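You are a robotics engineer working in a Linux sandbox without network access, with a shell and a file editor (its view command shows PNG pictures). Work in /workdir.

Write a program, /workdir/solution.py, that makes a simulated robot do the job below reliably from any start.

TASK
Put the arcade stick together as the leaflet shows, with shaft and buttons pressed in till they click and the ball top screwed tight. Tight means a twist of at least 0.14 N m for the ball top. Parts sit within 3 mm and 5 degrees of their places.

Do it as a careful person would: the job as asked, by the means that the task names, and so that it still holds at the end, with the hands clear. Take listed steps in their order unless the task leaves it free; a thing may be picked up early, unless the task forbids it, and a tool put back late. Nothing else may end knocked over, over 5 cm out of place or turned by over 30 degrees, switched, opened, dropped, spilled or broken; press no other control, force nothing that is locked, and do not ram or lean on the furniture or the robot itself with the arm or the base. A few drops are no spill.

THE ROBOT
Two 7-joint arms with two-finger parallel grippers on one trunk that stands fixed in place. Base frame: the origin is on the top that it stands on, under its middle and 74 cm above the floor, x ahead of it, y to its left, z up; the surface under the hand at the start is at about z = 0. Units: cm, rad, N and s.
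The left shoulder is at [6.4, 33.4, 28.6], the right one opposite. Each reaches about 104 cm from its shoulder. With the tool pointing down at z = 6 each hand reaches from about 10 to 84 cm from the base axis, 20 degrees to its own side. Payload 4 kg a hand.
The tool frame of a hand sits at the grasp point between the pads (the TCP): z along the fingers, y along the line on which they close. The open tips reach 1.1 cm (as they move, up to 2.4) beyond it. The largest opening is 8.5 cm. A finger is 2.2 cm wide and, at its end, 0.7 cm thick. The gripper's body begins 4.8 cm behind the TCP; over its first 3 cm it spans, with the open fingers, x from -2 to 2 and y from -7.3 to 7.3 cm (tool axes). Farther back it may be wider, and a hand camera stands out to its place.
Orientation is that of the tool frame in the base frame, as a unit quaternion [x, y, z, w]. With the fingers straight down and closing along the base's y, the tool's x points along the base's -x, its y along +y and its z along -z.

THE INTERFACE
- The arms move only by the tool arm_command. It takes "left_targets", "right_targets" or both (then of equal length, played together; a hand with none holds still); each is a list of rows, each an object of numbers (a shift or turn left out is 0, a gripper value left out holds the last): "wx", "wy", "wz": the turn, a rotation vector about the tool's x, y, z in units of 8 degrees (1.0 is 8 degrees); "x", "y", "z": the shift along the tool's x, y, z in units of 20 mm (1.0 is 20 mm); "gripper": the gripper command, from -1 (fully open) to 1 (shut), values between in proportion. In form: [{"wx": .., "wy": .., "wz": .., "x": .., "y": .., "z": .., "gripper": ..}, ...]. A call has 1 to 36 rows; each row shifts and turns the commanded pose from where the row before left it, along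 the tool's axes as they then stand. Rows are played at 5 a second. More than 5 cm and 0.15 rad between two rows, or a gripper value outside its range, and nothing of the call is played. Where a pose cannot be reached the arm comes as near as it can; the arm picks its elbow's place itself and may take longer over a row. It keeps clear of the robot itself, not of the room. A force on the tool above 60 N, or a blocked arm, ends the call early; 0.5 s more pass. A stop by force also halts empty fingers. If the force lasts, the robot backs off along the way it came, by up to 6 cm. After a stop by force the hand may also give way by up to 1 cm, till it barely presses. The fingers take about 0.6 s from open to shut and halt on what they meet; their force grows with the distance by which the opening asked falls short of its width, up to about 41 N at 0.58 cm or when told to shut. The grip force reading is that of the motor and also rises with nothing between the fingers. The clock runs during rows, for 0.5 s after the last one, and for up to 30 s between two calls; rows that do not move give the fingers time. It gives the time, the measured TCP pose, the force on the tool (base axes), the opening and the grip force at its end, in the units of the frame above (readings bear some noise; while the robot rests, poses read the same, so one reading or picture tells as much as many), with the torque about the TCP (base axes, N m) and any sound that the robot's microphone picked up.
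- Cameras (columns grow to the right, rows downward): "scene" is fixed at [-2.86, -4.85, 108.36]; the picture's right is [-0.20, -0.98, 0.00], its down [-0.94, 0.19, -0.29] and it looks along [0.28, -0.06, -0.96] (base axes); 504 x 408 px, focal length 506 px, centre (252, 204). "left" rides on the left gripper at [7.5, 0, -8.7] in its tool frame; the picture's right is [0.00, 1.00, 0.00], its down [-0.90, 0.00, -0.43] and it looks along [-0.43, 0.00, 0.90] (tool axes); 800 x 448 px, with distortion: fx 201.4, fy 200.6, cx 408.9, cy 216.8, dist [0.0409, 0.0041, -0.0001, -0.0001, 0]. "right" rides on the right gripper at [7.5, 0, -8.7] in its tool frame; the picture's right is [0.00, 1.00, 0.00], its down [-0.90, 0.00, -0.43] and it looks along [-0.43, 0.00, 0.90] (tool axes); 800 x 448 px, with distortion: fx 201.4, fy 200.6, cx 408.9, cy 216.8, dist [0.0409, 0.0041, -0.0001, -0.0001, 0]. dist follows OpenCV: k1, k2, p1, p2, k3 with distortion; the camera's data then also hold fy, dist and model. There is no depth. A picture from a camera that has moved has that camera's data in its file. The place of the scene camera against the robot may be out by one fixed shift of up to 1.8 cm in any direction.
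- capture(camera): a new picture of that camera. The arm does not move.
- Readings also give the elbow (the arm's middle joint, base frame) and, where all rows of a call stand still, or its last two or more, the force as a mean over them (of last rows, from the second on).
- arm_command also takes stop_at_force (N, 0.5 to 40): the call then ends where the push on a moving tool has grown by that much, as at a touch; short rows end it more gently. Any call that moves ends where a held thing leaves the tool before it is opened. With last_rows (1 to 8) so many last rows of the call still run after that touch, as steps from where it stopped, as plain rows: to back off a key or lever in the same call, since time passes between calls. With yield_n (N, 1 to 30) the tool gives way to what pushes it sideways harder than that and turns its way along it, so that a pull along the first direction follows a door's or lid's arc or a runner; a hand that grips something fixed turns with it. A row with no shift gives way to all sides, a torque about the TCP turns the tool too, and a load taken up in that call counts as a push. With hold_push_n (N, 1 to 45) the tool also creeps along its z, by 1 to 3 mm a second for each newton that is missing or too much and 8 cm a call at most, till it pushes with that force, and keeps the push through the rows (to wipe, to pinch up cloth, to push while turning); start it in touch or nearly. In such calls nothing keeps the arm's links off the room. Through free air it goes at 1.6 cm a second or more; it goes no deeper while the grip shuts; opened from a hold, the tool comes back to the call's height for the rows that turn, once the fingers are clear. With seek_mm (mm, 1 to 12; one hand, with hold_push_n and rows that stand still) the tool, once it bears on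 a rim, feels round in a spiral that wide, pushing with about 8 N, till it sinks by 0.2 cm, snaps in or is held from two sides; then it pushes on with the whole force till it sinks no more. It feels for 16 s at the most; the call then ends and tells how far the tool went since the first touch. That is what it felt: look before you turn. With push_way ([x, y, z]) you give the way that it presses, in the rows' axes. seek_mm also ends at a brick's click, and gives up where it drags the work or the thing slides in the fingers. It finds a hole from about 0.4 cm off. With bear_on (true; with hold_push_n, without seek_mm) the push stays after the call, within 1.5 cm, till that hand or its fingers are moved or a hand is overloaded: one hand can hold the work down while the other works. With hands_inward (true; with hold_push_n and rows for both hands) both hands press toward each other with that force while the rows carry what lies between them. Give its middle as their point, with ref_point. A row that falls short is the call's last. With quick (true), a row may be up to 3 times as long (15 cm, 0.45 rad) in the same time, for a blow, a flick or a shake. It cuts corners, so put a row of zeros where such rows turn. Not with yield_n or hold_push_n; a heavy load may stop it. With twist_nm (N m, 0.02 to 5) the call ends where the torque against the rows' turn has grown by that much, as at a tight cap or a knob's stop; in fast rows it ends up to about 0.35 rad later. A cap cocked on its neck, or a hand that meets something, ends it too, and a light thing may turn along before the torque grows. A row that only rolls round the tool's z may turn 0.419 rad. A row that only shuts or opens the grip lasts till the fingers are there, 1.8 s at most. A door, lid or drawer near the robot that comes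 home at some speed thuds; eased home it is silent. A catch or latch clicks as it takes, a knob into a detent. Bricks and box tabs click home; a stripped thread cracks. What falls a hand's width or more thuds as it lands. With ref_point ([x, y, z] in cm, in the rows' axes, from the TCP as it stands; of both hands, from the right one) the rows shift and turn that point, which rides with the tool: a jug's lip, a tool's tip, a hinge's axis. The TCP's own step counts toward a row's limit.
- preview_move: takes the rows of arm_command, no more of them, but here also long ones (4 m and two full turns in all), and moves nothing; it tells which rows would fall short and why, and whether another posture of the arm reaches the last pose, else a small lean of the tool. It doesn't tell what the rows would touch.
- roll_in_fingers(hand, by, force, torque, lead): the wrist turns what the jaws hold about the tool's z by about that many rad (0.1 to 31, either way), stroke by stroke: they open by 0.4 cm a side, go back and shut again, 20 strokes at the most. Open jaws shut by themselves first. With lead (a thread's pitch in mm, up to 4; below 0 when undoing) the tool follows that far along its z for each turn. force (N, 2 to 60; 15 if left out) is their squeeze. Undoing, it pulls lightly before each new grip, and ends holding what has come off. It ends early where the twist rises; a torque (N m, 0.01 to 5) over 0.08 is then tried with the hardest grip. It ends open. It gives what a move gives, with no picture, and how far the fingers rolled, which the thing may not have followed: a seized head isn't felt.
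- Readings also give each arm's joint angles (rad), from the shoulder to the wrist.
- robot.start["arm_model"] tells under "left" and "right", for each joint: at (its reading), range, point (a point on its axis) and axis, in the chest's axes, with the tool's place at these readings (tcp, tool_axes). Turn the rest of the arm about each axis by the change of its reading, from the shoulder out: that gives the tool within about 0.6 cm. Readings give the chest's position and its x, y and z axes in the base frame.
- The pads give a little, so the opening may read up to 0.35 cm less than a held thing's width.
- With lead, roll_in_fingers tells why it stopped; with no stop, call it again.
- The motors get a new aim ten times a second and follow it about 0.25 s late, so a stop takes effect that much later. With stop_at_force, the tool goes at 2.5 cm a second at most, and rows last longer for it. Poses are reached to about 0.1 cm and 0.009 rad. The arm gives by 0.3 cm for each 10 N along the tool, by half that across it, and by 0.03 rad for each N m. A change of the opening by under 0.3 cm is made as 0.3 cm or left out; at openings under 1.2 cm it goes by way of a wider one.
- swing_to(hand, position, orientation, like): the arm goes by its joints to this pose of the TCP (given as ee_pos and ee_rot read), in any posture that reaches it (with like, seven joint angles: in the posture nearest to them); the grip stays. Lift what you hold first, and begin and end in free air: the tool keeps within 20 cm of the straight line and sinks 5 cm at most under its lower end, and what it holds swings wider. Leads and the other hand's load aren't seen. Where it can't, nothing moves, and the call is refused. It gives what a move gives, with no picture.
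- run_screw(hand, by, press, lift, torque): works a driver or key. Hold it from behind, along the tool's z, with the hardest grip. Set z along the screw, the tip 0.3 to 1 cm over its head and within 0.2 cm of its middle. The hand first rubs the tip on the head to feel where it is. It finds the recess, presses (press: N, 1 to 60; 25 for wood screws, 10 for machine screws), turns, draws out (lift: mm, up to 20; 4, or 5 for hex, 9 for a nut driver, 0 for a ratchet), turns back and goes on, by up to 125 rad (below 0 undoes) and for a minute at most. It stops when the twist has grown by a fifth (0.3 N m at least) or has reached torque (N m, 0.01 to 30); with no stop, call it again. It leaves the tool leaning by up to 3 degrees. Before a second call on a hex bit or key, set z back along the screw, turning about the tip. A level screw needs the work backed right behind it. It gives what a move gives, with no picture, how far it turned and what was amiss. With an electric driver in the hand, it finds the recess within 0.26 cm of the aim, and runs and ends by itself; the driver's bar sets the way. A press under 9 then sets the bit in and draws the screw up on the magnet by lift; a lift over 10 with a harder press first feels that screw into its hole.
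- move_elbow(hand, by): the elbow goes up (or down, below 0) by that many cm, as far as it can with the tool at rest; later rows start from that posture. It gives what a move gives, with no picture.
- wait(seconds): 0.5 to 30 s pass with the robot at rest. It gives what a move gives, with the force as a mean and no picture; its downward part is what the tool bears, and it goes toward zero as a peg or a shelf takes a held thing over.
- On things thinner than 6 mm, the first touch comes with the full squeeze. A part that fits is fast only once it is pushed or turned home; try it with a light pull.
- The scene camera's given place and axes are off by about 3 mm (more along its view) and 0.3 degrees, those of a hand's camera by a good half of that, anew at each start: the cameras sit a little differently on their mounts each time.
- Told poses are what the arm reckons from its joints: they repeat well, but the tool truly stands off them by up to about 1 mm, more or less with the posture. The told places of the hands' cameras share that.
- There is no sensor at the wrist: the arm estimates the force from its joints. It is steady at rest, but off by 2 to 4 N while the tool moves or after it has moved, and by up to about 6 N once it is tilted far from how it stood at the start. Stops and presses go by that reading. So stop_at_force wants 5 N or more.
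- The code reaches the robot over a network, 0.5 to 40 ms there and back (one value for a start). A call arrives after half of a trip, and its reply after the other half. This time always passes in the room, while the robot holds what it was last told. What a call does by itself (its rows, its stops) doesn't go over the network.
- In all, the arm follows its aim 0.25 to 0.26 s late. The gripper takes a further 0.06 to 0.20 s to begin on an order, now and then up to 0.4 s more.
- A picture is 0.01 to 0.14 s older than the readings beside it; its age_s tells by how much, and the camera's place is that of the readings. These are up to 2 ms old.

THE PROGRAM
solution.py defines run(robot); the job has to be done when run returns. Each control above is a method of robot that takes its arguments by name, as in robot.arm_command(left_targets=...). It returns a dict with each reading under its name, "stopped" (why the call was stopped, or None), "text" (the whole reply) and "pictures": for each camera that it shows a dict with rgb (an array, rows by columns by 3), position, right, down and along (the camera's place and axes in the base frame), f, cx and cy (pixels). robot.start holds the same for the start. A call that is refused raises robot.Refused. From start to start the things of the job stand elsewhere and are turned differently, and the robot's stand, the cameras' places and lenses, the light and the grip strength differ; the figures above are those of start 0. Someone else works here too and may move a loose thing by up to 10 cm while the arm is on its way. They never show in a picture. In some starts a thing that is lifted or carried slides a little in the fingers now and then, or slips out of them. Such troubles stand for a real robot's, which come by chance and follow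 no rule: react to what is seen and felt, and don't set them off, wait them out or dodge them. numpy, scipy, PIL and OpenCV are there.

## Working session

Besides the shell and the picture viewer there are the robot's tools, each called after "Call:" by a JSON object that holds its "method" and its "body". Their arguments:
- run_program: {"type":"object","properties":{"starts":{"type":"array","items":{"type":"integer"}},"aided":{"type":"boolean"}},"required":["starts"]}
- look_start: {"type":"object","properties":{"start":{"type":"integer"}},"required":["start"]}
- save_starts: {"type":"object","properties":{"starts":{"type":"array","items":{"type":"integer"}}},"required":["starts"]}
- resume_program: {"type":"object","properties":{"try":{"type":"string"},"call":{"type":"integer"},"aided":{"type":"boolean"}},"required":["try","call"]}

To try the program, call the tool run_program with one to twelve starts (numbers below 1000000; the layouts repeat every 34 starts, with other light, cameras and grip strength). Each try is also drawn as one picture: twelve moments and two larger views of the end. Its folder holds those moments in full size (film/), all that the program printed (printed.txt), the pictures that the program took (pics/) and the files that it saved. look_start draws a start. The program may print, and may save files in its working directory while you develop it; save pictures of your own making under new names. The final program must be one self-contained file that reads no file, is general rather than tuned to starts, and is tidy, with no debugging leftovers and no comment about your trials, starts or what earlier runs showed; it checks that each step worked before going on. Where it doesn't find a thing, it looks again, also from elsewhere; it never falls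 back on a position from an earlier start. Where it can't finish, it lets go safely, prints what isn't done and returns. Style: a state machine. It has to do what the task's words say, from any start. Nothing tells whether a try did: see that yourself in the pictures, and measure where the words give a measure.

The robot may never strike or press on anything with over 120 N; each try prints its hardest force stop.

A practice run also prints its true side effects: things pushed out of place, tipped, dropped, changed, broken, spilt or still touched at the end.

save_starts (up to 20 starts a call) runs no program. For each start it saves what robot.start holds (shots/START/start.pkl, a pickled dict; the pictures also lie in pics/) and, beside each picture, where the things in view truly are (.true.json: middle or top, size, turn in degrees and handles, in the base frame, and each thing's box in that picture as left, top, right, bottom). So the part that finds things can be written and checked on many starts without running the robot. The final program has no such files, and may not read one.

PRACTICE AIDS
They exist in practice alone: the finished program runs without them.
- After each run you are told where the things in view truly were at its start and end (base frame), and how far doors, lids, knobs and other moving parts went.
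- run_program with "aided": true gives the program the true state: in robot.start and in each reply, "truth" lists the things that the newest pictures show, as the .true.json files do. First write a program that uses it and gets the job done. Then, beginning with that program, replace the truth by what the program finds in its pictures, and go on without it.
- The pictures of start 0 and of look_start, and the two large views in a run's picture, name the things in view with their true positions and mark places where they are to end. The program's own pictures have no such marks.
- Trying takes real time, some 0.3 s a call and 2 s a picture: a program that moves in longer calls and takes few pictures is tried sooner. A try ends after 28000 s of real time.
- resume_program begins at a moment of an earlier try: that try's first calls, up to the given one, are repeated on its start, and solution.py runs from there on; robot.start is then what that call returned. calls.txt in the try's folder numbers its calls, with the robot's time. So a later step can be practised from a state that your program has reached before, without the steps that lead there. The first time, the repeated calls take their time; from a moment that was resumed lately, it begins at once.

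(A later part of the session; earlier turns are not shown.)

```bash
cd /workdir && cat src/60_scene.py src/70_plan.py src/80_arm.py
```

```text
# ----------------------------------------------------------------- the scene


class Scene:
    """What is known of the things on the table."""

    def __init__(self):
        self.case = self.leaflet = self.board = None
        self.table = None       # outline of the table top, as far as it has been seen
        self.parts = []         # the loose parts
        self.fitted = []        # the steps that are done

    def leaflet_solid(self):
        return self.leaflet.world(np.r_[leaflet_face(*grid(span(-21.3, 21.3, 3), span(0, 30.8, 3)).T),
                                        block((-21.3, 21.3), (0, 19.8), (0, 0), 3)])

    def blinds(self):
        """The large things that hide the table."""
        bases = [np.concatenate([circle(ARM_BASE_RADIUS, 16) + (*base, z) for z in span(0, 42, 3)])
                 for base in ARM_BASES]
        case = self.case.world(block((-15, 15), (-10, 10), (0, PANEL), 3))
        return [case, self.leaflet_solid(), MAST_FOOT, MAST_BRACKET, MAST_POLE, *bases]

    def inside_table(self, point):
        return cv2.pointPolygonTest(self.table, (float(point[0]), float(point[1])), True)

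    def levels(self, point):
        """The heights of what a part at this point may rest on."""
        if np.all(np.abs(self.case.local(point)[:2]) < (15, 10)):
            return [PANEL]
        if self.board is None:
            return [0.0]
        beyond = np.max(np.abs(self.board.local(point)[:2]) - BOARD[:2])
        return [BOARD[2]] if beyond < -1.2 else [0.0] if beyond > 1.2 else [0.0, BOARD[2]]

    def seat(self, step):
        """Where the foot of a step's part belongs."""
        return self.case.world((*step.place, step.foot))

    def free_spots(self, heights):
        """Places on the bare table where a part can be set down, the roomiest kind that there is."""
        spots = np.array([spot for spot in grid(span(10, 60, 2.5), span(-60, 60, 2.5), [0])
                          if self.inside_table(spot) > 7 and self.leaflet.local(spot)[1] < -5])
        for radius in (6, 4.5, 3):
            disc = np.concatenate([circle(r, 16) for r in span(0, radius, 1.5)]) + 0.1 * UP
            free = heights.room(spots[:, None] + disc, 1.0) > 0
            if free.sum() >= 12:
                break
        return spots[free]

    def survey(self, views):
        """Find everything anew in pictures from high up, given as a list for each camera."""
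        every = [view for some in views for view in some]
        self.case = find_case(every, self.fitted) or self.case
        if self.case is not None and self.leaflet is None:
            self.leaflet = find_leaflet(every, self.case)
        if self.leaflet is None:
            return None
        clears = [[view.clear & ~view.mask(self.blinds(), 2) for view in some] for some in views]
        tints_of = [table_tint(some, clear, self.case) for some, clear in zip(views, clears)]
        clears, grounds = sum(clears, []), [tint for some, tint in zip(views, tints_of) for _ in some]
        self.table = find_table(every, clears, grounds, self.case)
        board, shafts = find_board(every, clears), []
        if board is not None:
            self.board, shaft = shaft_in_holder(every, board)
            shafts = [shaft] * (not any(step.shape is SHAFT for step in self.fitted))
        parts = merge_parts([part for seen in zip(every, clears, grounds) for part in parts_in_view(*seen, self)])
        self.parts = [part for part in parts if part.score > 0.4] + shafts
        return tints_of

    def footprints(self, without):
        """Everything on the table as (points of its footprint, its top)."""
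        yield self.case.world(block((-15, 15), (-10, 10), (0, 0), 30)), PANEL
        for depth in span(0, LEAFLET_TOP * np.tan(LEAFLET_LEAN), 0.4):
            yield (self.leaflet.world(block((-21.4, 21.4), (depth - 0.2, 20), (0, 0), 50)),
                   (depth + 0.4) / np.tan(LEAFLET_LEAN))
        if self.board is not None:
            yield self.board.world(block((-BOARD[0], BOARD[0]), (-BOARD[1], BOARD[1]), (0, 0), 30)), BOARD[2]
            for x, y, radius, top in (HOLDER, *PEGS):
                yield self.board.world(circle(radius, 12) + (x, y, 0)), top
        fitted = [Part(step.shape, step.colour, self.seat(step), UP) for step in self.fitted if step not in without]
        for part in fitted + [part for part in self.parts if part not in without]:
            rings = part.rings()
            for low, high in zip(rings, rings[1:]):
                yield np.r_[low, high], max(low[:, 2].max(), high[:, 2].max())


class Heights:
    """How high things stand at each place of the table, widened by a margin."""
    PER_CM = 5

    def __init__(self, scene, idle, without=()):
        self.maps = {0: np.zeros((PLAN_SIZE[::-1] * self.PER_CM).astype(int), np.uint8)}
        self.robot = self.maps[0].copy()
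        if scene.leaflet is None:
            self.maps[0][:] = (LEAFLET_TOP + 0.5) * self.PER_CM
        else:
            self.draw(self.maps[0], scene.footprints(without))
        self.draw(self.robot, [(MAST_FOOT, 4.6), (MAST_BRACKET, 11.2), (MAST_POLE, 51),
                               (carried(HAND_BODY, idle), 51)]
                  + [(circle(ARM_BASE_RADIUS, 24) + (*base, 0), 51) for base in ARM_BASES])
        self.robot = self.widen(self.robot, 0.4)
        # Anyone may move the case, so paths stay above it wherever it is.
        self.loose = max([PANEL] + [step.foot + step.shape.height for step in scene.fitted if step not in without])

    def cells(self, points):
        return np.rint((points[..., :2] - PLAN_ORIGIN) * self.PER_CM).astype(np.int32)

    def draw(self, layer, footprints):
        for points, top in sorted(footprints, key=lambda item: item[1]):
            cv2.fillConvexPoly(layer, cv2.convexHull(self.cells(points)), int(round(top * self.PER_CM)))

    def widen(self, layer, margin):
        size = 2 * round(margin * self.PER_CM) + 1
        return cv2.dilate(layer, cv2.getStructuringElement(cv2.MORPH_ELLIPSE, (size, size)))

    def room(self, points, margin):
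        """The least height of the points, along their last axis, over what is under them."""
        if margin not in self.maps:
            self.maps[margin] = np.maximum(self.widen(self.maps[0], margin), self.robot)
        cells = np.clip(self.cells(points), 0, np.array(self.robot.shape[::-1]) - 1)
        tops = self.maps[margin][cells[..., 1], cells[..., 0]]
        return (points[..., 2] - np.where(tops == 255, 999, tops / self.PER_CM)).min(-1)


def table_tint(views, clears, case):
    """The tint of the table in one camera's pictures, taken round the case."""
    ring = case.world(block((-36, 36), (-20, 14), (0, 0), 1))
    samples = [tints(view.sample(view.image, view.project(ring)[None])[0])[view.shows(view.project(ring), clear)]
               for view, clear in zip(views, clears)]
    return np.median(np.concatenate(samples), 0)


def find_table(views, clears, grounds, case):
    """The convex outline of the plain, table-coloured ground round the case."""
    points = plan_points(2, 0)
    votes = np.zeros(points.shape[:2])
    for view, clear, ground in zip(views, clears, grounds):
        pixels = view.project(points)
        tint = tints(view.sample(view.image, pixels)) - ground
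        plain = (np.abs(tint[..., 0]) < 0.07) & (np.abs(tint[..., 1]) < 0.1) & (np.abs(tint[..., 2]) < 0.55)
        votes += view.shows(pixels, clear) * unit(view.eye - points)[..., 2] ** 3 * np.where(plain, 1, -1.5)
    plain = cv2.morphologyEx(np.uint8(votes > 0.05), cv2.MORPH_OPEN, np.ones((7, 7), np.uint8))
    plain |= np.all(np.abs(case.local(points)[..., :2]) < (21, 16), -1) & (votes >= 0)
    labels = cv2.connectedComponents(plain, connectivity=4)[1]
    x, y = np.rint((np.array(case[:2]) - PLAN_ORIGIN) * 2).astype(int)
    return cv2.convexHull(points[labels == labels[y, x]][:, :2].astype(np.float32))


def parts_in_view(view, clear, ground, scene, known=()):
    """The parts, beyond some known ones, that one picture shows on the table; their shapes are first guesses."""
    spots = [spot for spot in find_spots(view, clear, ground) if scene.inside_table(spot.middle) > -1.5]
    parts = []
    for spot in spots:
        if any(np.linalg.norm((part.middle - spot.middle)[:2]) < 2.6 for part in known):
            continue
        others = [other for other in spots if other is not spot
                  and np.linalg.norm(other.middle - spot.middle) < 3.3]
        if spot.colour in ("black", "white") and any(
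                other.colour not in ("black", "white") or (other.colour, other.area) > (spot.colour, spot.area)
                and other.area > 0.6 * spot.area for other in others):
            continue    # the shadow of another part, or a glint on it
        part = identify([view], spot.middle, spot.colour, scene.levels(spot.middle), thorough=False)
        if part.score > 0.3 and spot.area > (1.2 if spot.colour in ("black", "white") else 3):
            part.score *= spot.weight
            parts.append(part)
    return parts


def merge_parts(sightings):
    """Join the sightings of each part from several pictures; the scores add up."""
    groups = []
    for part in sorted(sightings, key=lambda part: -part.score):
        for group in groups:
            if group[0].colour == part.colour and np.linalg.norm((group[0].middle - part.middle)[:2]) < 2.4:
                group.append(part)
                break
        else:
            groups.append([part])
    parts = []
    for group in groups:
        shape = max(SHAPES_OF_COLOUR[group[0].colour], key=lambda s: sum(p.score for p in group if p.shape is s))
        best = next(part for part in group if part.shape is shape)
        parts.append(Part(shape, best.colour, best.foot, best.axis, sum(part.score for part in group)))
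    return parts


def shaft_in_holder(views, board):
    """Seek the shaft at both ends of the board: gives the board the right way round, and the shaft."""
    finds = []
    for frame in (board, Frame(board.x, board.y, board.yaw + np.pi)):
        foot = frame.world((*HOLDER[:2], BOARD[2]))
        middle = foot + SHAFT.height / 2 * UP
        seen = [search(view, middle, None, SHAFT, [UP], BOARD[2], 0.8)[0] for view in views
                if view.shows(view.project(np.array([foot, middle]))).all() and unit(view.eye - foot)[2] > 0.6]
        finds.append((np.mean([find.score for find in seen] or [0]), frame, foot))
    score, frame, foot = max(finds, key=lambda find: find[0])
    return frame, Part(SHAFT, None, foot, UP, score)


# -------------------------------------------------- planning grips and paths

UPPER_ARM, FOREARM, WRIST_TO_TCP = 42.08, 31.43, 31.0
SHOULDERS = {"left": np.array([*ARM_BASES[0], 28.6]), "right": np.array([*ARM_BASES[1], 28.6])}
YAWS = np.radians(np.arange(0, 360, 15))
PITCHES = np.radians(np.arange(-50, 61, 5))
LOOK_HEIGHT = 10.0      # of the first look at a part, over the pose that grips it

Grip = namedtuple("Grip", "cost hand pose opening")
Placing = namedtuple("Placing", "cost pose")


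def strain(hand, pose, most_twist=2.7):
    """How near poses bring an arm to the ends of its joints; beyond 1 they are out of reach."""
    wrist = pose.p - WRIST_TO_TCP * pose.R[..., 2] - SHOULDERS[hand]
    distance, outward = np.linalg.norm(wrist, axis=-1), unit(wrist * (1, 1, 0))
    at_wrist = (distance ** 2 + FOREARM ** 2 - UPPER_ARM ** 2) / (2 * distance * FOREARM)
    slope = (np.arcsin(wrist[..., 2] / distance) - np.arccos(np.clip(at_wrist, -1, 1)))[..., None]
    forearm = outward * np.cos(slope) + UP * np.sin(slope)
    hinge = unit(np.cross(forearm, pose.R[..., 2]))
    elbow = wrist - FOREARM * forearm
    links = SHOULDERS[hand] + np.array([0.7 * elbow] + [elbow + t * (wrist - elbow) for t in span(0, 1, 0.2)])
    from_mast = np.hypot(links[..., 0] - MAST_AXIS[0] - MAST_AXIS[1] * links[..., 2], links[..., 1]).min(0)
    return np.max([np.abs(distance - 48.5) / 23, 9.5 / from_mast,
                   -np.sign(SHOULDERS[hand][1]) * pose.p[..., 1] / 29,
                   np.abs(np.arctan2(outward[..., 1], outward[..., 0])) / 2.6,
                   np.abs(angle_between(forearm, pose.R[..., 2]) - 1.08) / 0.86,
                   angle_between(hinge, np.cross(UP, outward)) / 1.3,
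                   angle_between(hinge, -pose.R[..., 1]) / most_twist], 0)


def hand_points(*gaps):
    """The pads and the rest of the hand at some openings."""
    pads, links = zip(*map(finger_blocks, gaps))
    return np.concatenate(sum(pads, [])), np.concatenate(sum(links, [HAND_BODY]))


def pose_costs(hand, poses, gaps, heights, most_twist=2.7):
    """How awkward and how cramped each of a row of poses is; infinite where it won't do."""
    worst = np.maximum(strain(hand, poses, most_twist), strain(hand, raised(poses, LOOK_HEIGHT), most_twist))
    costs = np.where(worst < 1, 1.2 * worst ** 4, np.inf)
    pads, rest = hand_points(*gaps)
    for points, margin, room, cost in ((pads, 0.2, 0.15, np.inf), (rest, 0.8, 0.4, np.inf), (pads, 0.6, 0.15, 2.0),
                                       (pads, 1.2, 0.15, 0.6), (rest, 2.0, 0.8, 1.0)):
        left = np.flatnonzero(np.isfinite(costs))
        costs[left[heights.room(carried(points, Pose(poses.p[left], poses.R[left])), margin) < room]] += cost
    return costs


def slant(axis):
    """The pitch of the tool at which a held part with this axis stands upright."""
    return np.arctan2(axis[..., 0], -axis[..., 2])


def grips(hand, part, heights):
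    """All the ways in which a hand can take a part, closing level and across its axis."""
    shape, lean = part.shape, angle_between(part.axis, UP)
    if min(lean, np.pi - lean) < 0.05:
        yaws, pitches = grid(YAWS, PITCHES).T
    else:
        heading = np.arctan2(part.axis[1], part.axis[0])
        yaws, pitches = np.r_[grid([heading], np.r_[PITCHES, lean]), grid([heading + np.pi], np.r_[PITCHES, -lean])].T
    R, tip, found = tool_axes(yaws, pitches), tip_reach(shape.width), []
    for aside, bite, extra in ((0, shape.bite, 0), (0.75, 0.3, 1.5)):
        touch = np.c_[-aside * np.sign(pitches), 0 * pitches, tip - bite + 0 * pitches]
        poses = Pose(part.foot + shape.grip * part.axis - np.einsum("nij,nj->ni", R, touch), R)
        tips = (carried(hand_points(shape.width)[0], poses) - part.foot) @ part.axis
        unfit = (tips.min(1) < shape.floor) | (np.abs(pitches) < 0.15 * aside) | (np.abs(pitches) > 1.1)
        for slack, tight in ((2.2, 0), (1.2, 1.2)):
            costs = pose_costs(hand, poses, (shape.width, shape.width + slack), heights)
            costs += np.where(unfit, np.inf, extra + tight + 3 * np.abs(pitches) + (np.abs(pitches) > 0.05))
            found += [Grip(costs[k], hand, Pose(poses.p[k], R[k]), shape.width + slack)
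                      for k in np.flatnonzero(np.isfinite(costs))]
    return found


def release_gap(shape):
    return shape.width + 0.9


def placing(hand, load, feet, pitch, heights, now=None):
    """The best pose of this pitch that brings the foot of a held part to one of some places."""
    yaws = YAWS if now is None else np.r_[YAWS, yaw_pitch(now.R)[0]]
    R = np.tile(tool_axes(yaws, pitch), (len(feet), 1, 1))
    poses = Pose(np.repeat(feet, len(yaws), 0) - R @ load.foot, R)
    costs = pose_costs(hand, poses, (load.shape.width, release_gap(load.shape)), heights,
                       1.8 if load.shape is BALL else 2.7)
    if now is not None:
        costs += effort(hand, now, poses)
    best = np.argmin(costs)
    return Placing(costs[best], Pose(poses.p[best], R[best]))


def polar(hand, pose):
    """A pose as the wrist's distance and bearing from the shoulder, the height, the twist and the pitch."""
    wrist = pose.p - WRIST_TO_TCP * pose.R[..., 2] - SHOULDERS[hand]
    yaw, pitch = yaw_pitch(pose.R)
    bearing = np.arctan2(wrist[..., 1], wrist[..., 0])
    return np.stack([np.hypot(wrist[..., 0], wrist[..., 1]), bearing, pose.p[..., 2],
                     wrap(yaw - bearing - np.pi), pitch], -1)


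def effort(hand, start, goals):
    """A cost for the way from one pose to others, with a little extra for any turn at all."""
    change = np.abs(polar(hand, goals) - polar(hand, start))
    return change @ (0.01, 0.4, 0, 0.3, 0.3) + 0.3 * (change[..., 3:].sum(-1) > 0.12)


def line(start, goal):
    """A straight leg of a path, as a function from shares of the way to poses."""
    twist = Rotation.from_matrix(start.R.T @ goal.R).as_rotvec()
    return lambda t: Pose(start.p + t[:, None] * (goal.p - start.p), start.R @ turn(t[:, None] * twist))


def sweep(hand, start, goal, level=0.0, bulge=0.0):
    """A leg that takes the wrist round the shoulder, no lower than a level, and spares the last joint's stop."""
    a, b = polar(hand, start), polar(hand, goal)

    def leg(t):
        radius, bearing, z, twist, pitch = (a + t[:, None] * (b - a)).T
        R, z = tool_axes(twist + bearing + np.pi, pitch), np.maximum(z, level)
        rise = z + WRIST_TO_TCP * np.cos(pitch) - SHOULDERS[hand][2]
        radius = np.maximum(radius + bulge * np.sin(np.pi * t), np.sqrt(np.maximum(25 ** 2 - rise ** 2, 0)))
        wrist = SHOULDERS[hand] + np.c_[radius * np.cos(bearing), radius * np.sin(bearing), rise]
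        return Pose(wrist + WRIST_TO_TCP * R[..., 2], R)
    return leg


def route(hand, start, goal, body, heights):
    """Legs that go up, across and down, keeping a body of points clear; None where there is no way."""
    t, ways = span(0, 1, 1 / 80), []
    for bulge in (0, 5, -5, 10, -10, 16):
        poses = sweep(hand, start, goal, 0, bulge)(t)
        points = carried(body, poses)
        room = np.minimum(heights.room(points, 1.6), points[..., 2].min(1) - heights.loose)
        level = np.max(poses.p[:, 2] + 1.6 - room)
        across = sweep(hand, start, goal, level, bulge)
        poses = across(t)
        if level < 42:
            ways.append((max(strain(hand, poses).max(), 1.05), across, poses))
            if ways[-1][0] == 1.05:
                break
    if not ways:
        return None
    _, across, poses = min(ways, key=lambda way: way[0])
    return [line(start, Pose(poses.p[0], poses.R[0])), across, line(Pose(poses.p[-1], poses.R[-1]), goal)]


def paced(leg, step):
    """The poses of a leg, one to a row and at most a step apart; it begins and ends gently."""
    t = span(0, 1, 1 / 80)
    poses = leg(t)
    turns = Rotation.from_matrix(np.swapaxes(poses.R[:-1], 1, 2) @ poses.R[1:]).magnitude()
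    rows = np.r_[0, np.cumsum(np.maximum(np.linalg.norm(np.diff(poses.p, axis=0), axis=1) / step, turns / 0.13))]
    if rows[-1] < 0.1:
        return [Pose(poses.p[-1], poses.R[-1])] * bool(rows[-1] > 1e-3)
    paces = np.r_[0.45, np.ones(int(np.ceil(max(rows[-1] - 0.9, 0)))), 0.45]
    return [Pose(*pose) for pose in zip(*leg(np.interp(np.cumsum(paces) / paces.sum() * rows[-1], rows, t)))]


# ------------------------------------------------------------ driving an arm

ROW_KEYS = ("x", "y", "z", "wx", "wy", "wz")
GIVE = 0.06     # how far an arm gives for each newton
HOME_JOINTS = [-0.2, 0.3, 0.0, 1.45, 0.0, 1.45, 1.8]


class Dropped(Exception):
    """The held part has left the fingers."""


class Blocked(Exception):
    """A move has met something, or has fallen short."""


class Stuck(Exception):
    """The job can't be taken any further."""


class Link:
    """The robot, with its newest readings and the clicks it has heard."""

    def __init__(self, robot):
        self.robot, self.readings, self.clicks = robot, robot.start, 0

    def call(self, control, **arguments):
        self.readings = getattr(self.robot, control)(**arguments)
        self.clicks += any(sound in str(self.readings.get("heard")) for sound in ("snap", "click"))
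        return self.readings

    def play(self, rows, **options):
        """Play rows, given for each hand that is to move. Tells whether they ran to their end."""
        count = max(map(len, rows.values()))
        rows = {hand: some + [{"x": 0.0}] * (count - len(some)) for hand, some in rows.items()}
        for first in range(0, count, 36):
            targets = {f"{hand}_targets": some[first:first + 36] for hand, some in rows.items()}
            if self.call("arm_command", **targets, **options)["stopped"]:
                return False
        return True


class Arm:
    """One arm with its gripper and its camera."""

    def __init__(self, link, hand):
        self.link, self.hand = link, hand
        self.side = 1 if hand == "left" else -1
        self.home = Pose(np.array([47.0, 42.0 * self.side, 34.0]), tool_axes(self.side * np.pi / 2))
        self.aim = self.pose        # the commanded pose, from which rows are reckoned
        self.mount = np.zeros(6)    # how the camera sits off its told place
        self.calibrated = False
        self.ground = None          # the table's tint in this camera
        self.load = None            # the held part, in the tool frame

    def read(self, name):
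        return self.link.readings[f"{self.hand}_{name}"]

    @property
    def pose(self):
        return Pose(np.array(self.read("ee_pos"), float), Rotation.from_quat(self.read("ee_rot")).as_matrix())

    @property
    def gap(self):
        return max(float(self.read("finger_gap")), 0.0)

    def look(self):
        picture = self.link.robot.capture(camera=self.hand)["pictures"][self.hand]
        return View(picture, self.pose, self.gap, self.mount)

    def rows(self, legs, step):
        """The rows that lead along some legs. The aim moves on to their end."""
        poses = [self.aim] + [pose for leg in legs for pose in paced(leg, step)]
        changes = [np.r_[(b.p - a.p) @ a.R / 2, Rotation.from_matrix(a.R.T @ b.R).as_rotvec() / np.radians(8)]
                   for a, b in zip(poses, poses[1:])]
        self.aim = poses[-1]
        return [dict(zip(ROW_KEYS, change.tolist())) for change in changes or [np.zeros(6)]]

    def reckon(self):
        """Believe the readings where they differ from the aim by more than the arm's own scatter."""
        pose = self.pose
        self.aim = Pose(np.where(np.abs(pose.p - self.aim.p) > 0.13, pose.p, self.aim.p),
                        pose.R if turn_between(pose, self.aim) > 0.011 else self.aim.R)

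    def play(self, rows, gap=None, **options):
        """Play rows, opening or shutting to a gap on the way. Tells whether they ran to their end."""
        if gap is not None:
            rows[min(2, len(rows) - 1)]["gripper"] = float(np.clip(1 - gap / 4.25, -1, 1))
        ended = self.link.play({self.hand: rows}, **options)
        self.reckon()
        if self.load is not None and self.gap < 0.45 * self.load.shape.width:
            raise Dropped
        return ended

    def follow(self, legs, goal, step=4.5, gap=None):
        if not self.play(self.rows(legs, step), gap) or np.linalg.norm(self.pose.p - goal.p) > 1.5:
            raise Blocked

    def move(self, goal, step=2.5, gap=None):
        self.follow([line(self.aim, goal)], goal, step, gap)

    def travel(self, goal, heights, gap=None):
        """Go to a pose over everything on the table, and keep the elbow up."""
        body = [*hand_points(self.gap, self.gap if gap is None else gap), *(self.load.rings() if self.load else ())]
        legs = route(self.hand, self.aim, goal, np.concatenate(body), heights)
        if legs is None:
            raise Blocked
        self.follow(legs, goal, gap=gap)
        if self.load is None and self.swivelled(0.7):
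            self.link.call("move_elbow", hand=self.hand, by=15)
            self.reckon()

    def settle(self, goal, tolerance):
        """Nudge the aim till the readings lie within a tolerance of a pose, sideways."""
        for _ in range(3):
            error = (goal.p - self.pose.p) * (1, 1, 0)
            if np.abs(error).max() < tolerance:
                break
            self.aim = Pose(goal.p - 0.8 * error + (self.aim.p - goal.p) * UP, self.aim.R)
            self.move(Pose(self.aim.p + 0.8 * error, self.aim.R), 0.5)

    def lower(self, z, force, step=0.5):
        """Go straight down or up to a height, but stop at a touch. Tells whether it got there untouched."""
        return self.play(self.rows([line(self.aim, raised(self.aim, z - self.aim.p[2]))], step), stop_at_force=force)

    def push(self, force, **options):
        """Press straight down with a force. The aim stays as much deeper as the arm gives."""
        self.play(self.rows([], 1) * 4, hold_push_n=force, push_way=(-UP @ self.aim.R).tolist(), **options)
        self.aim = raised(self.aim, -GIVE * max(self.read("contact_force")[2], 0))

    def set_gap(self, gap):
        self.play(self.rows([], 1), gap)

    def swivelled(self, most):
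        return abs(self.read("joint angles")[2]) > most

    def swing_home(self):
        """Go to the resting pose by the joints, which also untangles the elbow."""
        self.link.call("swing_to", hand=self.hand, position=self.home.p.tolist(),
                       orientation=Rotation.from_matrix(self.home.R).as_quat().tolist(), like=HOME_JOINTS)
        self.aim = self.home
        self.reckon()
```

```bash
cd /workdir && cat src/90_machine.py dev/wrap.py dev/off.py dev/lg.sh build.py
```

```text
# --------------------------------------------------------- the state machine

SURVEY_HEIGHT = 34.0
# Rounds of poses to look from, as (x, y, yaw in degrees) of the left and of the right hand.
SURVEYS = (
    (((47, 42, 90), (47, -42, -90)), ((34, 12, 90), (30, -44, -90)),
     ((16, 17, 60), (16, -20, -60)), ((30, 44, 90), (34, -14, -90))),
    (((50, 46, 140), (46, -52, -150)), ((46, 6, 100), (24, -50, -150)),
     ((22, 12, 130), (22, -16, -130)), ((24, 46, 150), (46, -16, -100))))


class State(Enum):
    """Each state is carried out by the method of its name, which gives the next one."""
    START = auto()
    SURVEY = auto()
    CHOOSE = auto()
    INSPECT = auto()
    AIM = auto()
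    GRASP = auto()
    SET_DOWN = auto()
    CARRY = auto()
    ALIGN = auto()
    INSERT = auto()
    PRESS = auto()
    SCREW = auto()
    RECOVER = auto()
    FINISH = auto()
    GIVE_UP = auto()
    DONE = auto()


class Assembly:
    """Takes the leaflet's steps one by one."""

    def __init__(self, robot):
        self.link = Link(robot)
        self.arms = {hand: Arm(self.link, hand) for hand in SHOULDERS}
        self.scene = Scene()
        self.arm = self.arms["left"]    # the arm at work; the other one rests
        self.part = None                # the part that is being fetched
        self.views = []                 # pictures of it
        self.grip = None
        self.aim_at = None              # the pose that takes the held part into its place
        self.visits = Counter()         # of each state, within the present step

    def run(self):
        state = State.START
        while state is not State.DONE:
            state = self.enter(state)

    def enter(self, state):
        self.visits[state] += 1
        try:
            if self.visits[state] > (6 if state is State.SURVEY else 14):
                raise Stuck(f"too many tries to {state.name.lower()}")
            return getattr(self, state.name.lower())()
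        except (Dropped, Blocked):
            return State.RECOVER
        except (Stuck, self.link.robot.Refused) as reason:
            print(f"Stopping: {reason}")
            return State.DONE if state is State.GIVE_UP else State.GIVE_UP

    # ---- helpers

    @property
    def step(self):
        return STEPS[len(self.scene.fitted)]

    def heights(self, hand=None, without=()):
        """The obstacles for a hand, with the other one at rest."""
        idle = "right" if (hand or self.arm.hand) == "left" else "left"
        return Heights(self.scene, self.arms[idle].home, without)

    def go_home(self, arm):
        if np.linalg.norm(arm.pose.p - arm.home.p) > 1:
            arm.travel(arm.home, self.heights(arm.hand))

    def work_with(self, hand):
        """Rest the other arm, and see to it that this one's camera is calibrated."""
        self.arm = self.arms[hand]
        for arm in self.arms.values():
            if arm is not self.arm:
                self.go_home(arm)
        if not self.arm.calibrated:
            self.calibrate()

    def calibrate(self):
        """Learn how the camera sits on the hand, from pictures of the panel at three turns of the wrist."""
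        arm, scene, heights, views = self.arm, self.scene, self.heights(), []
        middle = scene.case.world((3, 0, 0))
        bearing = np.arctan2(*(middle - SHOULDERS[arm.hand])[1::-1])
        for twist, z in ((-2.0, 21), (-0.9, 14), (0.3, 18)):
            arm.travel(Pose(middle + z * UP, tool_axes(bearing + np.pi + twist * arm.side)), heights, 8.5)
            views.append(arm.look())
        case, _, met = fit_case(views, scene.case, scene.fitted, (10, 6, 3))
        if met < 0.3:
            case = find_case(views, scene.fitted) or case
        case, mount, met = fit_case(views, case, scene.fitted, (4, 2.5, 1.5), arm.mount)
        if met > 0.6:
            scene.case, arm.mount, arm.calibrated = case, mount, True

    def entry(self, step):
        """Where the foot of a step's part is when it has been put in."""
        seat = self.scene.seat(step)
        seat[2] = {SHAFT: 4.4, SLEEVE: PANEL + 0.1, COLLAR: PANEL + 0.1, BALL: 10.1}.get(step.shape, PANEL - 0.6)
        return seat

    def mouth(self, step):
        """The height at which the foot of a step's part meets what it goes into or onto."""
        return PANEL if step.shape in (LARGE, SMALL, SHAFT) else 10.55

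    def heights_at_entry(self, hand):
        """The obstacles for putting a part in. The lever stands between the fingers, so it is none."""
        return self.heights(hand, [self.part] + [step for step in STEPS if step.place == self.step.place])

    def plan_entry(self, hand, load, heights, now=None):
        """The pose that puts a held part in, or None if it sits too much askew for that."""
        pitch = slant(load.axis)
        if abs(pitch) > np.radians(load.shape.slant + (0 if now is None else 6)):
            return None
        found = placing(hand, load, [self.entry(self.step)], pitch, heights, now)
        return found if np.isfinite(found.cost) else None

    def plan_grip(self, part, hands):
        """The best grip from which a part can be put in; failing that, one from which it can be set down anew."""
        best = []
        for hand in hands:
            heights, at_entry = self.heights(hand, [self.part]), self.heights_at_entry(hand)
            now, entries, options = self.arms[hand].pose, {}, []
            for grip in sorted(grips(hand, part, heights), key=lambda grip: grip.cost)[:150]:
                load = part.in_tool(grip.pose)
                key = tuple(np.round(np.r_[load.foot, load.axis], 2))
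                if key not in entries:
                    entries[key] = self.plan_entry(hand, load, at_entry)
                askew = abs(slant(load.axis))
                after = entries[key].cost if entries[key] else 9 + 2 * askew + 8 * (askew > PITCHES[-2])
                cost = grip.cost + after + effort(hand, now, grip.pose) + 0.8 * (hand != self.arm.hand)
                options.append(grip._replace(cost=cost))
            for grip in sorted(options, key=lambda grip: grip.cost)[:6]:
                if route(hand, now, raised(grip.pose, LOOK_HEIGHT), np.concatenate(hand_points(grip.opening)), heights):
                    best.append(grip)
                    break
        return min(best, key=lambda grip: grip.cost, default=None)

    def note_new_parts(self, view):
        """Add the parts that a picture shows where none was known."""
        clear = view.clear & ~view.mask(self.scene.blinds(), 2)
        known = self.scene.parts
        known += [part for part in parts_in_view(view, clear, self.arm.ground, self.scene, known) if part.score > 0.4]

    def look_at_part(self):
        """Take another picture of the part. Tells whether it is still there."""
        view, guess = self.arm.look(), self.part
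        self.views = self.views[-1:] + [view]
        self.scene.parts.remove(guess)
        levels = [BOARD[2]] if guess.shape is SHAFT else self.scene.levels(guess.middle)
        self.part = identify(self.views, guess.middle, guess.colour, levels, 1.5 if len(self.views) == 1 else 0.6)
        self.part.sure = self.part.score > 0.4
        if self.part.sure:
            self.scene.parts.append(self.part)
        if len(self.views) == 1 or not self.part.sure:
            self.note_new_parts(view)
        return self.part.sure and self.part.shape is self.step.shape

    def let_go(self):
        """Open, and go straight up till the tips are over the part."""
        part, self.arm.load = self.arm.load.in_base(self.arm.pose), None
        self.arm.set_gap(release_gap(part.shape))
        rise = self.arm.pose.p[2] - self.arm.aim.p[2] + part.shape.height - part.shape.grip + part.shape.bite + 0.8
        self.arm.move(raised(self.arm.aim, rise))
        return part

    def step_done(self):
        self.scene.fitted.append(self.step)
        self.visits.clear()
        return State.CHOOSE if len(self.scene.fitted) < len(STEPS) else State.FINISH

    # ---- states

    def start(self):
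        for arm in self.arms.values():
            arm.move(raised(arm.aim, max(SURVEY_HEIGHT - arm.aim.p[2], 0)), 4.0)
            arm.swing_home()
        return State.SURVEY

    def survey(self):
        """Look over the whole table with both hands."""
        arms, views = list(self.arms.values()), ([], [])
        for arm in arms:
            self.go_home(arm)
        self.surveys = getattr(self, "surveys", -1) + 1
        for places in SURVEYS[self.surveys % len(SURVEYS)]:
            rows = {}
            for arm, (x, y, yaw) in zip(arms, places):
                goal = Pose(np.array([x, y, SURVEY_HEIGHT]), tool_axes(np.radians(yaw)))
                rows[arm.hand] = arm.rows([sweep(arm.hand, arm.aim, goal)], 4.5)
                rows[arm.hand][0]["gripper"] = -1.0
            self.link.play(rows)
            for arm, some in zip(arms, views):
                arm.reckon()
                some.append(arm.look())
        self.link.play({arm.hand: arm.rows([sweep(arm.hand, arm.aim, arm.home)], 4.5) for arm in arms})
        for arm in arms:
            arm.reckon()
            if arm.swivelled(0.5):
                arm.swing_home()
        grounds = self.scene.survey(views)
        if grounds is None:
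            return State.SURVEY
        for arm, ground in zip(arms, grounds):
            arm.ground = ground
        return State.CHOOSE

    def choose(self):
        """Pick out a part that may be the one for this step, and a hand that can take it."""
        step = self.step
        parts = [part for part in self.scene.parts
                 if part.shape is step.shape is SHAFT
                 or part.colour == step.colour and (part.shape is step.shape or not part.sure)]
        for part in sorted(parts, key=lambda part: (part.shape is not step.shape, part.score < 0.5)):
            part.shape, self.part, self.views = step.shape, part, []
            self.grip = self.plan_grip(part, SHOULDERS)
            if self.grip is None and not part.sure:
                self.grip = self.plan_grip(replace(part, foot=part.foot + 3 * UP), SHOULDERS)
            if self.grip is not None:
                self.work_with(self.grip.hand)
                return State.INSPECT
        return State.SURVEY

    def inspect(self):
        """Look at the part from above."""
        self.arm.travel(raised(self.grip.pose, LOOK_HEIGHT), self.heights(), self.grip.opening)
        if not self.look_at_part():
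            return State.CHOOSE
        self.grip = self.plan_grip(self.part, [self.arm.hand])
        return State.CHOOSE if self.grip is None else State.AIM

    def aim(self):
        """Come down till the tips are just over the part, and look again."""
        shape, before = self.part.shape, self.part
        over = max(ring[:, 2].max() for ring in before.rings()) + 1.5
        lowest = carried(hand_points(self.grip.opening)[0], self.grip.pose)[:, 2].min()
        self.arm.travel(raised(self.grip.pose, max(over, 4.5) - lowest), self.heights(), self.grip.opening)
        if not self.look_at_part():
            return State.CHOOSE
        last, self.grip = self.grip, self.plan_grip(self.part, [self.arm.hand])
        if self.grip is None:
            return State.CHOOSE
        turned = turn_between(last.pose, self.grip.pose)
        return State.GRASP if turned < 0.2 and np.linalg.norm(last.pose.p - self.grip.pose.p) < 1.5 else State.AIM

    def grasp(self):
        arm, goal, shape = self.arm, self.grip.pose, self.part.shape
        arm.move(raised(goal, arm.aim.p[2] - goal.p[2]), gap=self.grip.opening)
        if not arm.lower(goal.p[2], 8):
            raise Blocked
        arm.set_gap(0)
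        if abs(arm.gap - shape.width) > 0.35:
            arm.set_gap(self.grip.opening)
            raise Blocked
        load = self.part.in_tool(arm.pose)
        arm.load = replace(load, foot=load.foot * (1, 0, 1), axis=unit(load.axis * (1, 0, 1)))
        self.scene.parts.remove(self.part)
        if shape is SHAFT:
            arm.lower(goal.p[2] + 2.2, 15)
        return State.CARRY

    def set_down(self):
        """Stand the part on a free place, as upright as the hand can, to take it anew."""
        arm, heights = self.arm, self.heights()
        spots = self.scene.free_spots(heights)
        spots = spots[np.argsort(np.abs(np.linalg.norm(spots[:, :2] - SHOULDERS[arm.hand][:2], axis=1) - 38)
                                 + 0.3 * np.linalg.norm(spots - arm.pose.p, axis=1))[:25]]
        wanted = slant(arm.load.axis)
        for pitch in sorted(np.r_[PITCHES, np.clip(wanted, PITCHES[0], PITCHES[-1])], key=lambda p: abs(wrap(p - wanted))):
            lift = sag(arm.load.shape, tool_axes(0, pitch) @ arm.load.axis)
            found = placing(arm.hand, arm.load, spots + lift * UP, pitch, heights, arm.pose)
            if np.isfinite(found.cost):
                break
        else:
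            raise Stuck("there is no place to set the part down")
        arm.travel(raised(found.pose, 1.5), heights)
        arm.lower(found.pose.p[2] - 0.05, 6, 0.3)
        self.scene.parts.insert(0, replace(self.let_go(), sure=False, score=1.0))
        return State.CHOOSE

    def carry(self):
        """Bring the part to just over its place."""
        heights = self.heights()
        found = self.plan_entry(self.arm.hand, self.arm.load, self.heights_at_entry(self.arm.hand), self.arm.pose)
        if found is None:
            return State.SET_DOWN
        self.aim_at = found.pose
        over = max(self.mouth(self.step), heights.loose) + 1.6
        self.arm.travel(raised(found.pose, over - self.entry(self.step)[2]), heights)
        return State.ALIGN

    def align(self):
        """See how the part sits in the fingers and where the case is, and line the two up."""
        arm, scene = self.arm, self.scene
        view = arm.look()
        arm.load = find_load(view, arm.load)
        held = [np.concatenate(arm.load.in_base(view.tool).rings())]
        case, _, met = fit_case([view], scene.case, scene.fitted, (5, 3, 2, 1.5), blinds=held)
        if met < 0.4:
            arm.move(raised(arm.aim, 12))
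            scene.case = find_case([arm.look()], scene.fitted) or scene.case
            return State.CARRY
        scene.case = case
        upright = angle_between(view.tool.R @ arm.load.axis, UP) < 0.03
        R = view.tool.R if upright else tool_axes(yaw_pitch(self.aim_at.R)[0], slant(arm.load.axis))
        last, self.aim_at = self.aim_at, Pose(self.entry(self.step) - R @ arm.load.foot, R)
        if np.linalg.norm(self.aim_at.p - last.p) > 0.8 or angle_between(R[:, 2], last.R[:, 2]) > 0.06:
            return State.CARRY
        return State.INSERT

    def insert(self):
        arm, step = self.arm, self.step
        depth = self.aim_at.p[2]
        R = arm.aim.R if turn_between(arm.aim, self.aim_at) < 0.012 else self.aim_at.R
        above = Pose(self.aim_at.p + (self.mouth(step) + 0.4 - self.entry(step)[2]) * UP, R)
        arm.move(above, 0.8)
        arm.settle(above, 0.12 if step.place != LEVER else 0.07)
        if not arm.lower(depth, 7, 0.25) and arm.pose.p[2] > depth + 0.35:
            if step.shape in (LARGE, SMALL, BALL):
                arm.move(raised(above, 1.5))
                return State.ALIGN
            arm.push(10, seek_mm=3)
            if arm.pose.p[2] > depth + 0.35 and not arm.lower(depth, 10, 0.25):
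                arm.move(raised(above, 1.5))
                return State.ALIGN
        if step.shape is BALL:
            return State.SCREW
        if step.shape in (SLEEVE, COLLAR):
            self.let_go()
            return self.step_done()
        return State.PRESS

    def press(self):
        """Push the part home till it clicks: the shaft in the grip, a button with the shut fingertips."""
        arm, step, clicks = self.arm, self.step, self.link.clicks
        if step.shape is SHAFT:
            arm.push(25)
        self.let_go()
        if self.link.clicks == clicks:
            R = arm.aim.R
            top = self.scene.seat(step) + step.shape.height * UP
            edge = np.array([-1.1 * np.clip(R[2, 0] * 20, -1, 1), 0, tip_reach(0)])
            touch = Pose(top - R @ edge, R)
            arm.move(raised(touch, 1.6), gap=0)
            arm.lower(touch.p[2] + 0.2, 8)
            for force in (25, 35, 45):
                arm.push(force)
                if self.link.clicks > clicks:
                    break
            arm.move(raised(touch, 1.5))
        if self.link.clicks == clicks:
            raise Stuck(f"the {step.shape.name} does not click home")
        return self.step_done()

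    def screw(self):
        """Turn the ball top on till it stays tight under a second try."""
        arm, tight = self.arm, 0
        arm.load = None
        for _ in range(8):
            reply = self.link.call("roll_in_fingers", hand=arm.hand, by=20, force=20, torque=0.35, lead=1.0)
            tight = tight + 1 if "torque" in str(reply["stopped"]) else 0
            if tight == 2:
                arm.reckon()
                arm.set_gap(5.5)
                arm.move(raised(arm.aim, 5))
                return self.step_done()
        raise Stuck("the ball top does not get tight")

    def recover(self):
        """After a slip or an unforeseen touch, go straight up and take the step up again."""
        arm = self.arm
        if arm.load is not None and arm.gap < 0.45 * arm.load.shape.width:
            arm.load = None
            self.link.call("wait", seconds=1.5)
            arm.move(raised(arm.aim, 6))
            return State.SURVEY
        arm.move(raised(arm.aim, max(16 - arm.aim.p[2], 3)))
        return State.CHOOSE if arm.load is None else State.CARRY

    def finish(self):
        for arm in self.arms.values():
            self.go_home(arm)
        print("The arcade stick is put together.")
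        return State.DONE

    def give_up(self):
        """Set down what is held, take the hands away and say what is left to do."""
        print("Not done:", ", ".join(f"{step.colour or 'metal'} {step.shape.name}" for step in STEPS[len(self.scene.fitted):]))
        try:
            if self.arm.load is not None:
                self.set_down()
            for arm in self.arms.values():
                self.go_home(arm)
        except (Dropped, Blocked):
            pass
        return State.DONE


def run(robot):
    Assembly(robot).run()
# ---- development wrapper
import pickle, time, traceback, base64, io
np.set_printoptions(precision=2, suppress=True, linewidth=200)
RESUME = None
STOP_AFTER = 99
class Proxy:
    def __init__(s, robot):
        s.r = robot; s.start = robot.start; s.Refused = robot.Refused; s.n = 0; s.log = open('log.txt', 'w', buffering=1)
        s.truth = robot.start.get('truth'); s.metas = []; s.A = None; s.state = ''; s.clock = robot.start.get('clock', 0)
    def say(s, *a): print(*a, file=s.log)
    def __getattr__(s, name):
        def f(**k):
            try: r = getattr(s.r, name)(**k)
            except s.Refused as e: s.say('  REFUSED', name, e); raise
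            s.n += 1
            if r.get('truth') is not None and name == 'capture': s.truth = r['truth']
            if name == 'capture':
                arm = s.A.arms[k['camera']]; p = r['pictures'][k['camera']]
                s.metas.append(dict(n=s.n, state=s.state, hand=arm.hand, tool=tuple(arm.pose), gap=arm.gap, mount=arm.mount.copy(), truth=r.get('truth'),
                    cam={a: b for a, b in p.items() if a != 'rgb'}, load=pk(arm.load), part=pk(s.A.part), fitted=len(s.A.scene.fitted), case=s.A.scene.case and tuple(s.A.scene.case), ground=arm.ground,
                    board=s.A.scene.board and tuple(s.A.scene.board)))
                s.say('  %d capture %s' % (s.n, arm.hand)); return r
            s.clock = r.get('clock', s.clock)
            hs = [h for h in ('left', 'right') if h + '_targets' in k or k.get('hand') == h] or [s.A.arm.hand]
            ex = [x for x in r['text'].split('\n') if x and not x.startswith(('left_', 'right_', 'chest', 'clock', 'left joints', 'right joints', 'truth'))]
            o = {a: b for a, b in k.items() if not a.endswith('targets') and a not in ('hand', 'position', 'orientation', 'like', 'push_way')}
            for h in hs:
                R = Rotation.from_quat(r[h + '_ee_rot']).as_matrix(); y, p = np.degrees(yaw_pitch(R))
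                s.say('  %d %.1f %s %s n%d p%s y%.1f/%.1f/%.1f F%s g%.2f q%s' % (s.n, s.clock, name[:4], h[0], len(k.get(h + '_targets', ())), np.array(r[h + '_ee_pos']), y, p, np.degrees(R[2, 1]),
                      np.round(r[h + '_contact_force']).astype(int), r[h + '_finger_gap'], np.round(r[h + '_joint angles'], 1)), o or '', ' | '.join(ex)[:330])
            return r
        return f
def pk(p): return None if p is None else (p.shape.name, p.colour, p.foot.copy(), p.axis.copy(), float(p.score), p.sure)
SH = {s.name: s for s in (LARGE, SMALL, SHAFT, SLEEVE, COLLAR, BALL)}
def unpk(t): return None if t is None else Part(SH[t[0]], *t[1:])
def snapshot(A, state):
    sc = A.scene
    return dict(state=state.name, case=sc.case and tuple(sc.case), leaflet=sc.leaflet and tuple(sc.leaflet), board=sc.board and tuple(sc.board), table=sc.table, parts=[pk(p) for p in sc.parts], fitted=len(sc.fitted),
        arms={h: (a.mount, a.calibrated, a.ground, pk(a.load), tuple(a.aim)) for h, a in A.arms.items()}, hand=A.arm.hand, part=pk(A.part), part_i=sc.parts.index(A.part) if A.part in sc.parts else None,
        grip=A.grip and (A.grip.cost, A.grip.hand, tuple(A.grip.pose), A.grip.opening), aim_at=A.aim_at and tuple(A.aim_at))
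def restore(A, d):
    sc = A.scene
    sc.case, sc.leaflet, sc.board = (d[k] and Frame(*d[k]) for k in ('case', 'leaflet', 'board')); sc.table = d['table']; sc.parts = [unpk(p) for p in d['parts']]; sc.fitted = list(STEPS[:d['fitted']])
    for h, (m, c, g, l, aim) in d['arms'].items(): a = A.arms[h]; a.mount, a.calibrated, a.ground, a.load, a.aim = m, c, g, unpk(l), Pose(*aim)
    A.arm = A.arms[d['hand']]; A.part = sc.parts[d['part_i']] if d['part_i'] is not None else unpk(d['part'])
    A.grip = d['grip'] and Grip(d['grip'][0], d['grip'][1], Pose(*d['grip'][2]), d['grip'][3]); A.aim_at = d['aim_at'] and Pose(*d['aim_at'])
    return State[d['state']]
def near_truth(px, part):
    T = [t for t in px.truth or () if part.shape.name.split()[-1] in t['name'] or np.linalg.norm(np.subtract(t['centre'], part.middle)) < 1.5]
    if not T: return ''
    t = min(T, key=lambda t: np.linalg.norm(np.subtract(t['centre'], part.middle)))
    return '~ %s err%s tilt %s' % (t['name'], part.middle - t['centre'], t['tilt'])
def show(p): return '%s %s mid%s ax%s s%.2f' % (p.colour, p.shape.name, p.middle, p.axis, p.score)
def run(robot):
    px = Proxy(robot); A = px.A = Assembly(px); state = State.START; snaps = {}; t0 = time.time(); trail = []
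    if RESUME: d = pickle.loads(base64.b64decode(RESUME)); state = restore(A, d); px.n = d['n']
    G = globals()
    def spy(name, fmt):
        f = G[name]
        def g(*a, **k):
            t = time.process_time(); r = f(*a, **k); m = fmt(r, a, k)
            if m: px.say('    %s: %s (%.2fs)' % (name, m, time.process_time() - t))
            return r
        G[name] = g
    def case_err(c):
        T = [t for t in px.truth or () if 'case' in t['name']]
        return '%s %.2f' % (np.array(c[:2]), np.degrees(c[2])) + (' true %s %s' % (T[0]['centre'][:2], T[0]['yaw']) if T else '')
    spy('identify', lambda r, a, k: k.get('thorough', True) and show(r) + near_truth(px, r))
    spy('find_load', lambda r, a, k: 'foot %s->%s slant %.1f->%.1f s%.2f %s' % (a[1].foot, r.foot, np.degrees(slant(a[1].axis)), np.degrees(slant(r.axis)), r.score, near_truth(px, r.in_base(a[0].tool))))
    spy('fit_case', lambda r, a, k: '%s met %.2f %s' % (case_err(r[0]), r[2], '' if r[1] is None else np.r_[r[1][:3], np.degrees(r[1][3:])]))
    try:
        while state is not State.DONE and len(A.scene.fitted) < STOP_AFTER:
            px.state = state.name; snaps[px.n] = dict(snapshot(A, state), n=px.n); k = len(A.scene.fitted)
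            px.say('%s step %d call %d t=%.0f' % (state.name, k, px.n, px.clock))
            if state.name in ('RECOVER', 'SET_DOWN', 'GIVE_UP', 'SURVEY') or A.visits[state] >= 1 + A.visits[State.SET_DOWN]: trail.append('%d%s' % (k, state.name[:3].lower()))
            old = state; state = A.enter(state)
            if old is State.SURVEY: px.say('    parts:', '; '.join('%s %s %s %.1f' % (p.colour, p.shape.name, p.middle[:2].round(), p.score) for p in A.scene.parts))
            if old.name in ('CHOOSE', 'INSPECT', 'AIM') and A.grip: px.say('    grip %s cost %.1f p%s yp%s open %.1f' % (A.grip.hand, A.grip.cost, A.grip.pose.p, np.degrees(yaw_pitch(A.grip.pose.R)).round(), A.grip.opening))
            if old is State.ALIGN: px.say('    aim', A.aim_at.p)
    except Exception: tb = traceback.format_exc(); px.say(tb); print(tb[-700:])
    print('fitted', len(A.scene.fitted), 'sim %.0f real %.0f' % (px.clock, time.time() - t0), ' '.join(trail)[:300])
    pickle.dump((px.metas, snaps), open('meta.pkl', 'wb'))
import sys,pickle,glob,time,numpy as np,cv2
sys.path[:0]=['/workdir','/workdir/dev']
import build; open('/workdir/dev/prog.py','w').write(build.source())
import prog as P
from prog import *
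import truth as _t
def things(r):
    out={(t['name'],tuple(t['centre'])):t for t in _t.things(r)}
    for f in glob.glob(f'/workdir/runs/014_start{r}/*.pkl'):
        for t in pickle.load(open(f,'rb'))['truth']:
            if not any(k[0]==t['name'] and np.linalg.norm(np.subtract(k[1],t['centre']))<1 for k in out): out[(t['name'],tuple(t['centre']))]=t
    return list(out.values())
np.set_printoptions(precision=2,suppress=True,linewidth=170)
def pose_of(st,h): return Pose(np.array(st[h+'_ee_pos'],float),Rotation.from_quat(st[h+'_ee_rot']).as_matrix())
def oldview(f,h=None):
    d=pickle.load(open(f,'rb')); st=d['state']
    if h is None: h='left' if f.split('/')[-1][0] in 'Ll' else 'right'
    v=View(d,pose_of(st,h),st[h+'_finger_gap'],np.zeros(6)); v.truth=d.get('truth'); v.rgb=d['rgb']; return v
SURV=(1,2,4,7,13,14,17,19,22,23,24,31)
def survey(r): return [oldview(f'/workdir/runs/014_start{r}/{n}.pkl') for n in 'R1 L1 R3 L3 R0 L0 R2 L2'.split()]
def sheet(ims,cols,f='/workdir/m.png'):
    ims=[i for i in ims if i is not None]
    while len(ims)%cols: ims.append(ims[0]*0)
    cv2.imwrite(f,np.vstack([np.hstack(ims[r:r+cols]) for r in range(0,len(ims),cols)]))
def overlay(v,part,half=None,size=440,text=''):
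    uv=v.project(part.middle); half=half or max(14,1.25*max(part.shape.radius*1.25,part.shape.height*.55)*v.scale(part.middle)); sc=size/2/half
    M=np.array([[sc,0,size/2-sc*uv[0]],[0,sc,size/2-sc*uv[1]]])
    im=cv2.warpAffine(np.ascontiguousarray(v.rgb[:,:,::-1]),M,(size,size),flags=cv2.INTER_CUBIC)
    if im.mean()<70: im=np.uint8(255*(im/255.)**.6)
    p,t,w=outline(part.shape,part.foot,part.axis,v.eye); px=v.project(p)
    for q,ww,sh in zip(px*sc+M[:,2],w,v.shows(px)): cv2.circle(im,(int(round(q[0])),int(round(q[1]))),1,(0,0,255) if not sh else (255,0,255) if ww==1 else (255,255,0),-1)
    cv2.putText(im,text,(2,12),0,.42,(255,0,255)); return im
#!/bin/bash
# lg.sh RUN FROM TO : log between first lines matching FROM and TO
sed -n "/$2/,/$3/p" /workdir/runs/$1/log.txt | grep -v ' capture ' | sed -E 's/ q\[[^]]*\]//; s/\{.stop_at_force.: ([0-9]+)\}/sf\1/; s/the force on the tool changed.*//; s/arm_ //; s/ +/ /g' | cut -c1-${4:-200}
import glob,sys
def source(): return ''.join(open(f).read() for f in sorted(glob.glob('/workdir/src/*.py'))).rstrip()+'\n'
if __name__=='__main__':
    s=source(); open('/workdir/dev/prog.py','w').write(s)
    if len(sys.argv)>1:
        extra=''.join('\n\n'+open(f'/workdir/dev/{n}.py').read() for n in sys.argv[1:] if n!='final')
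        open('/workdir/solution.py','w').write(s+extra)
```

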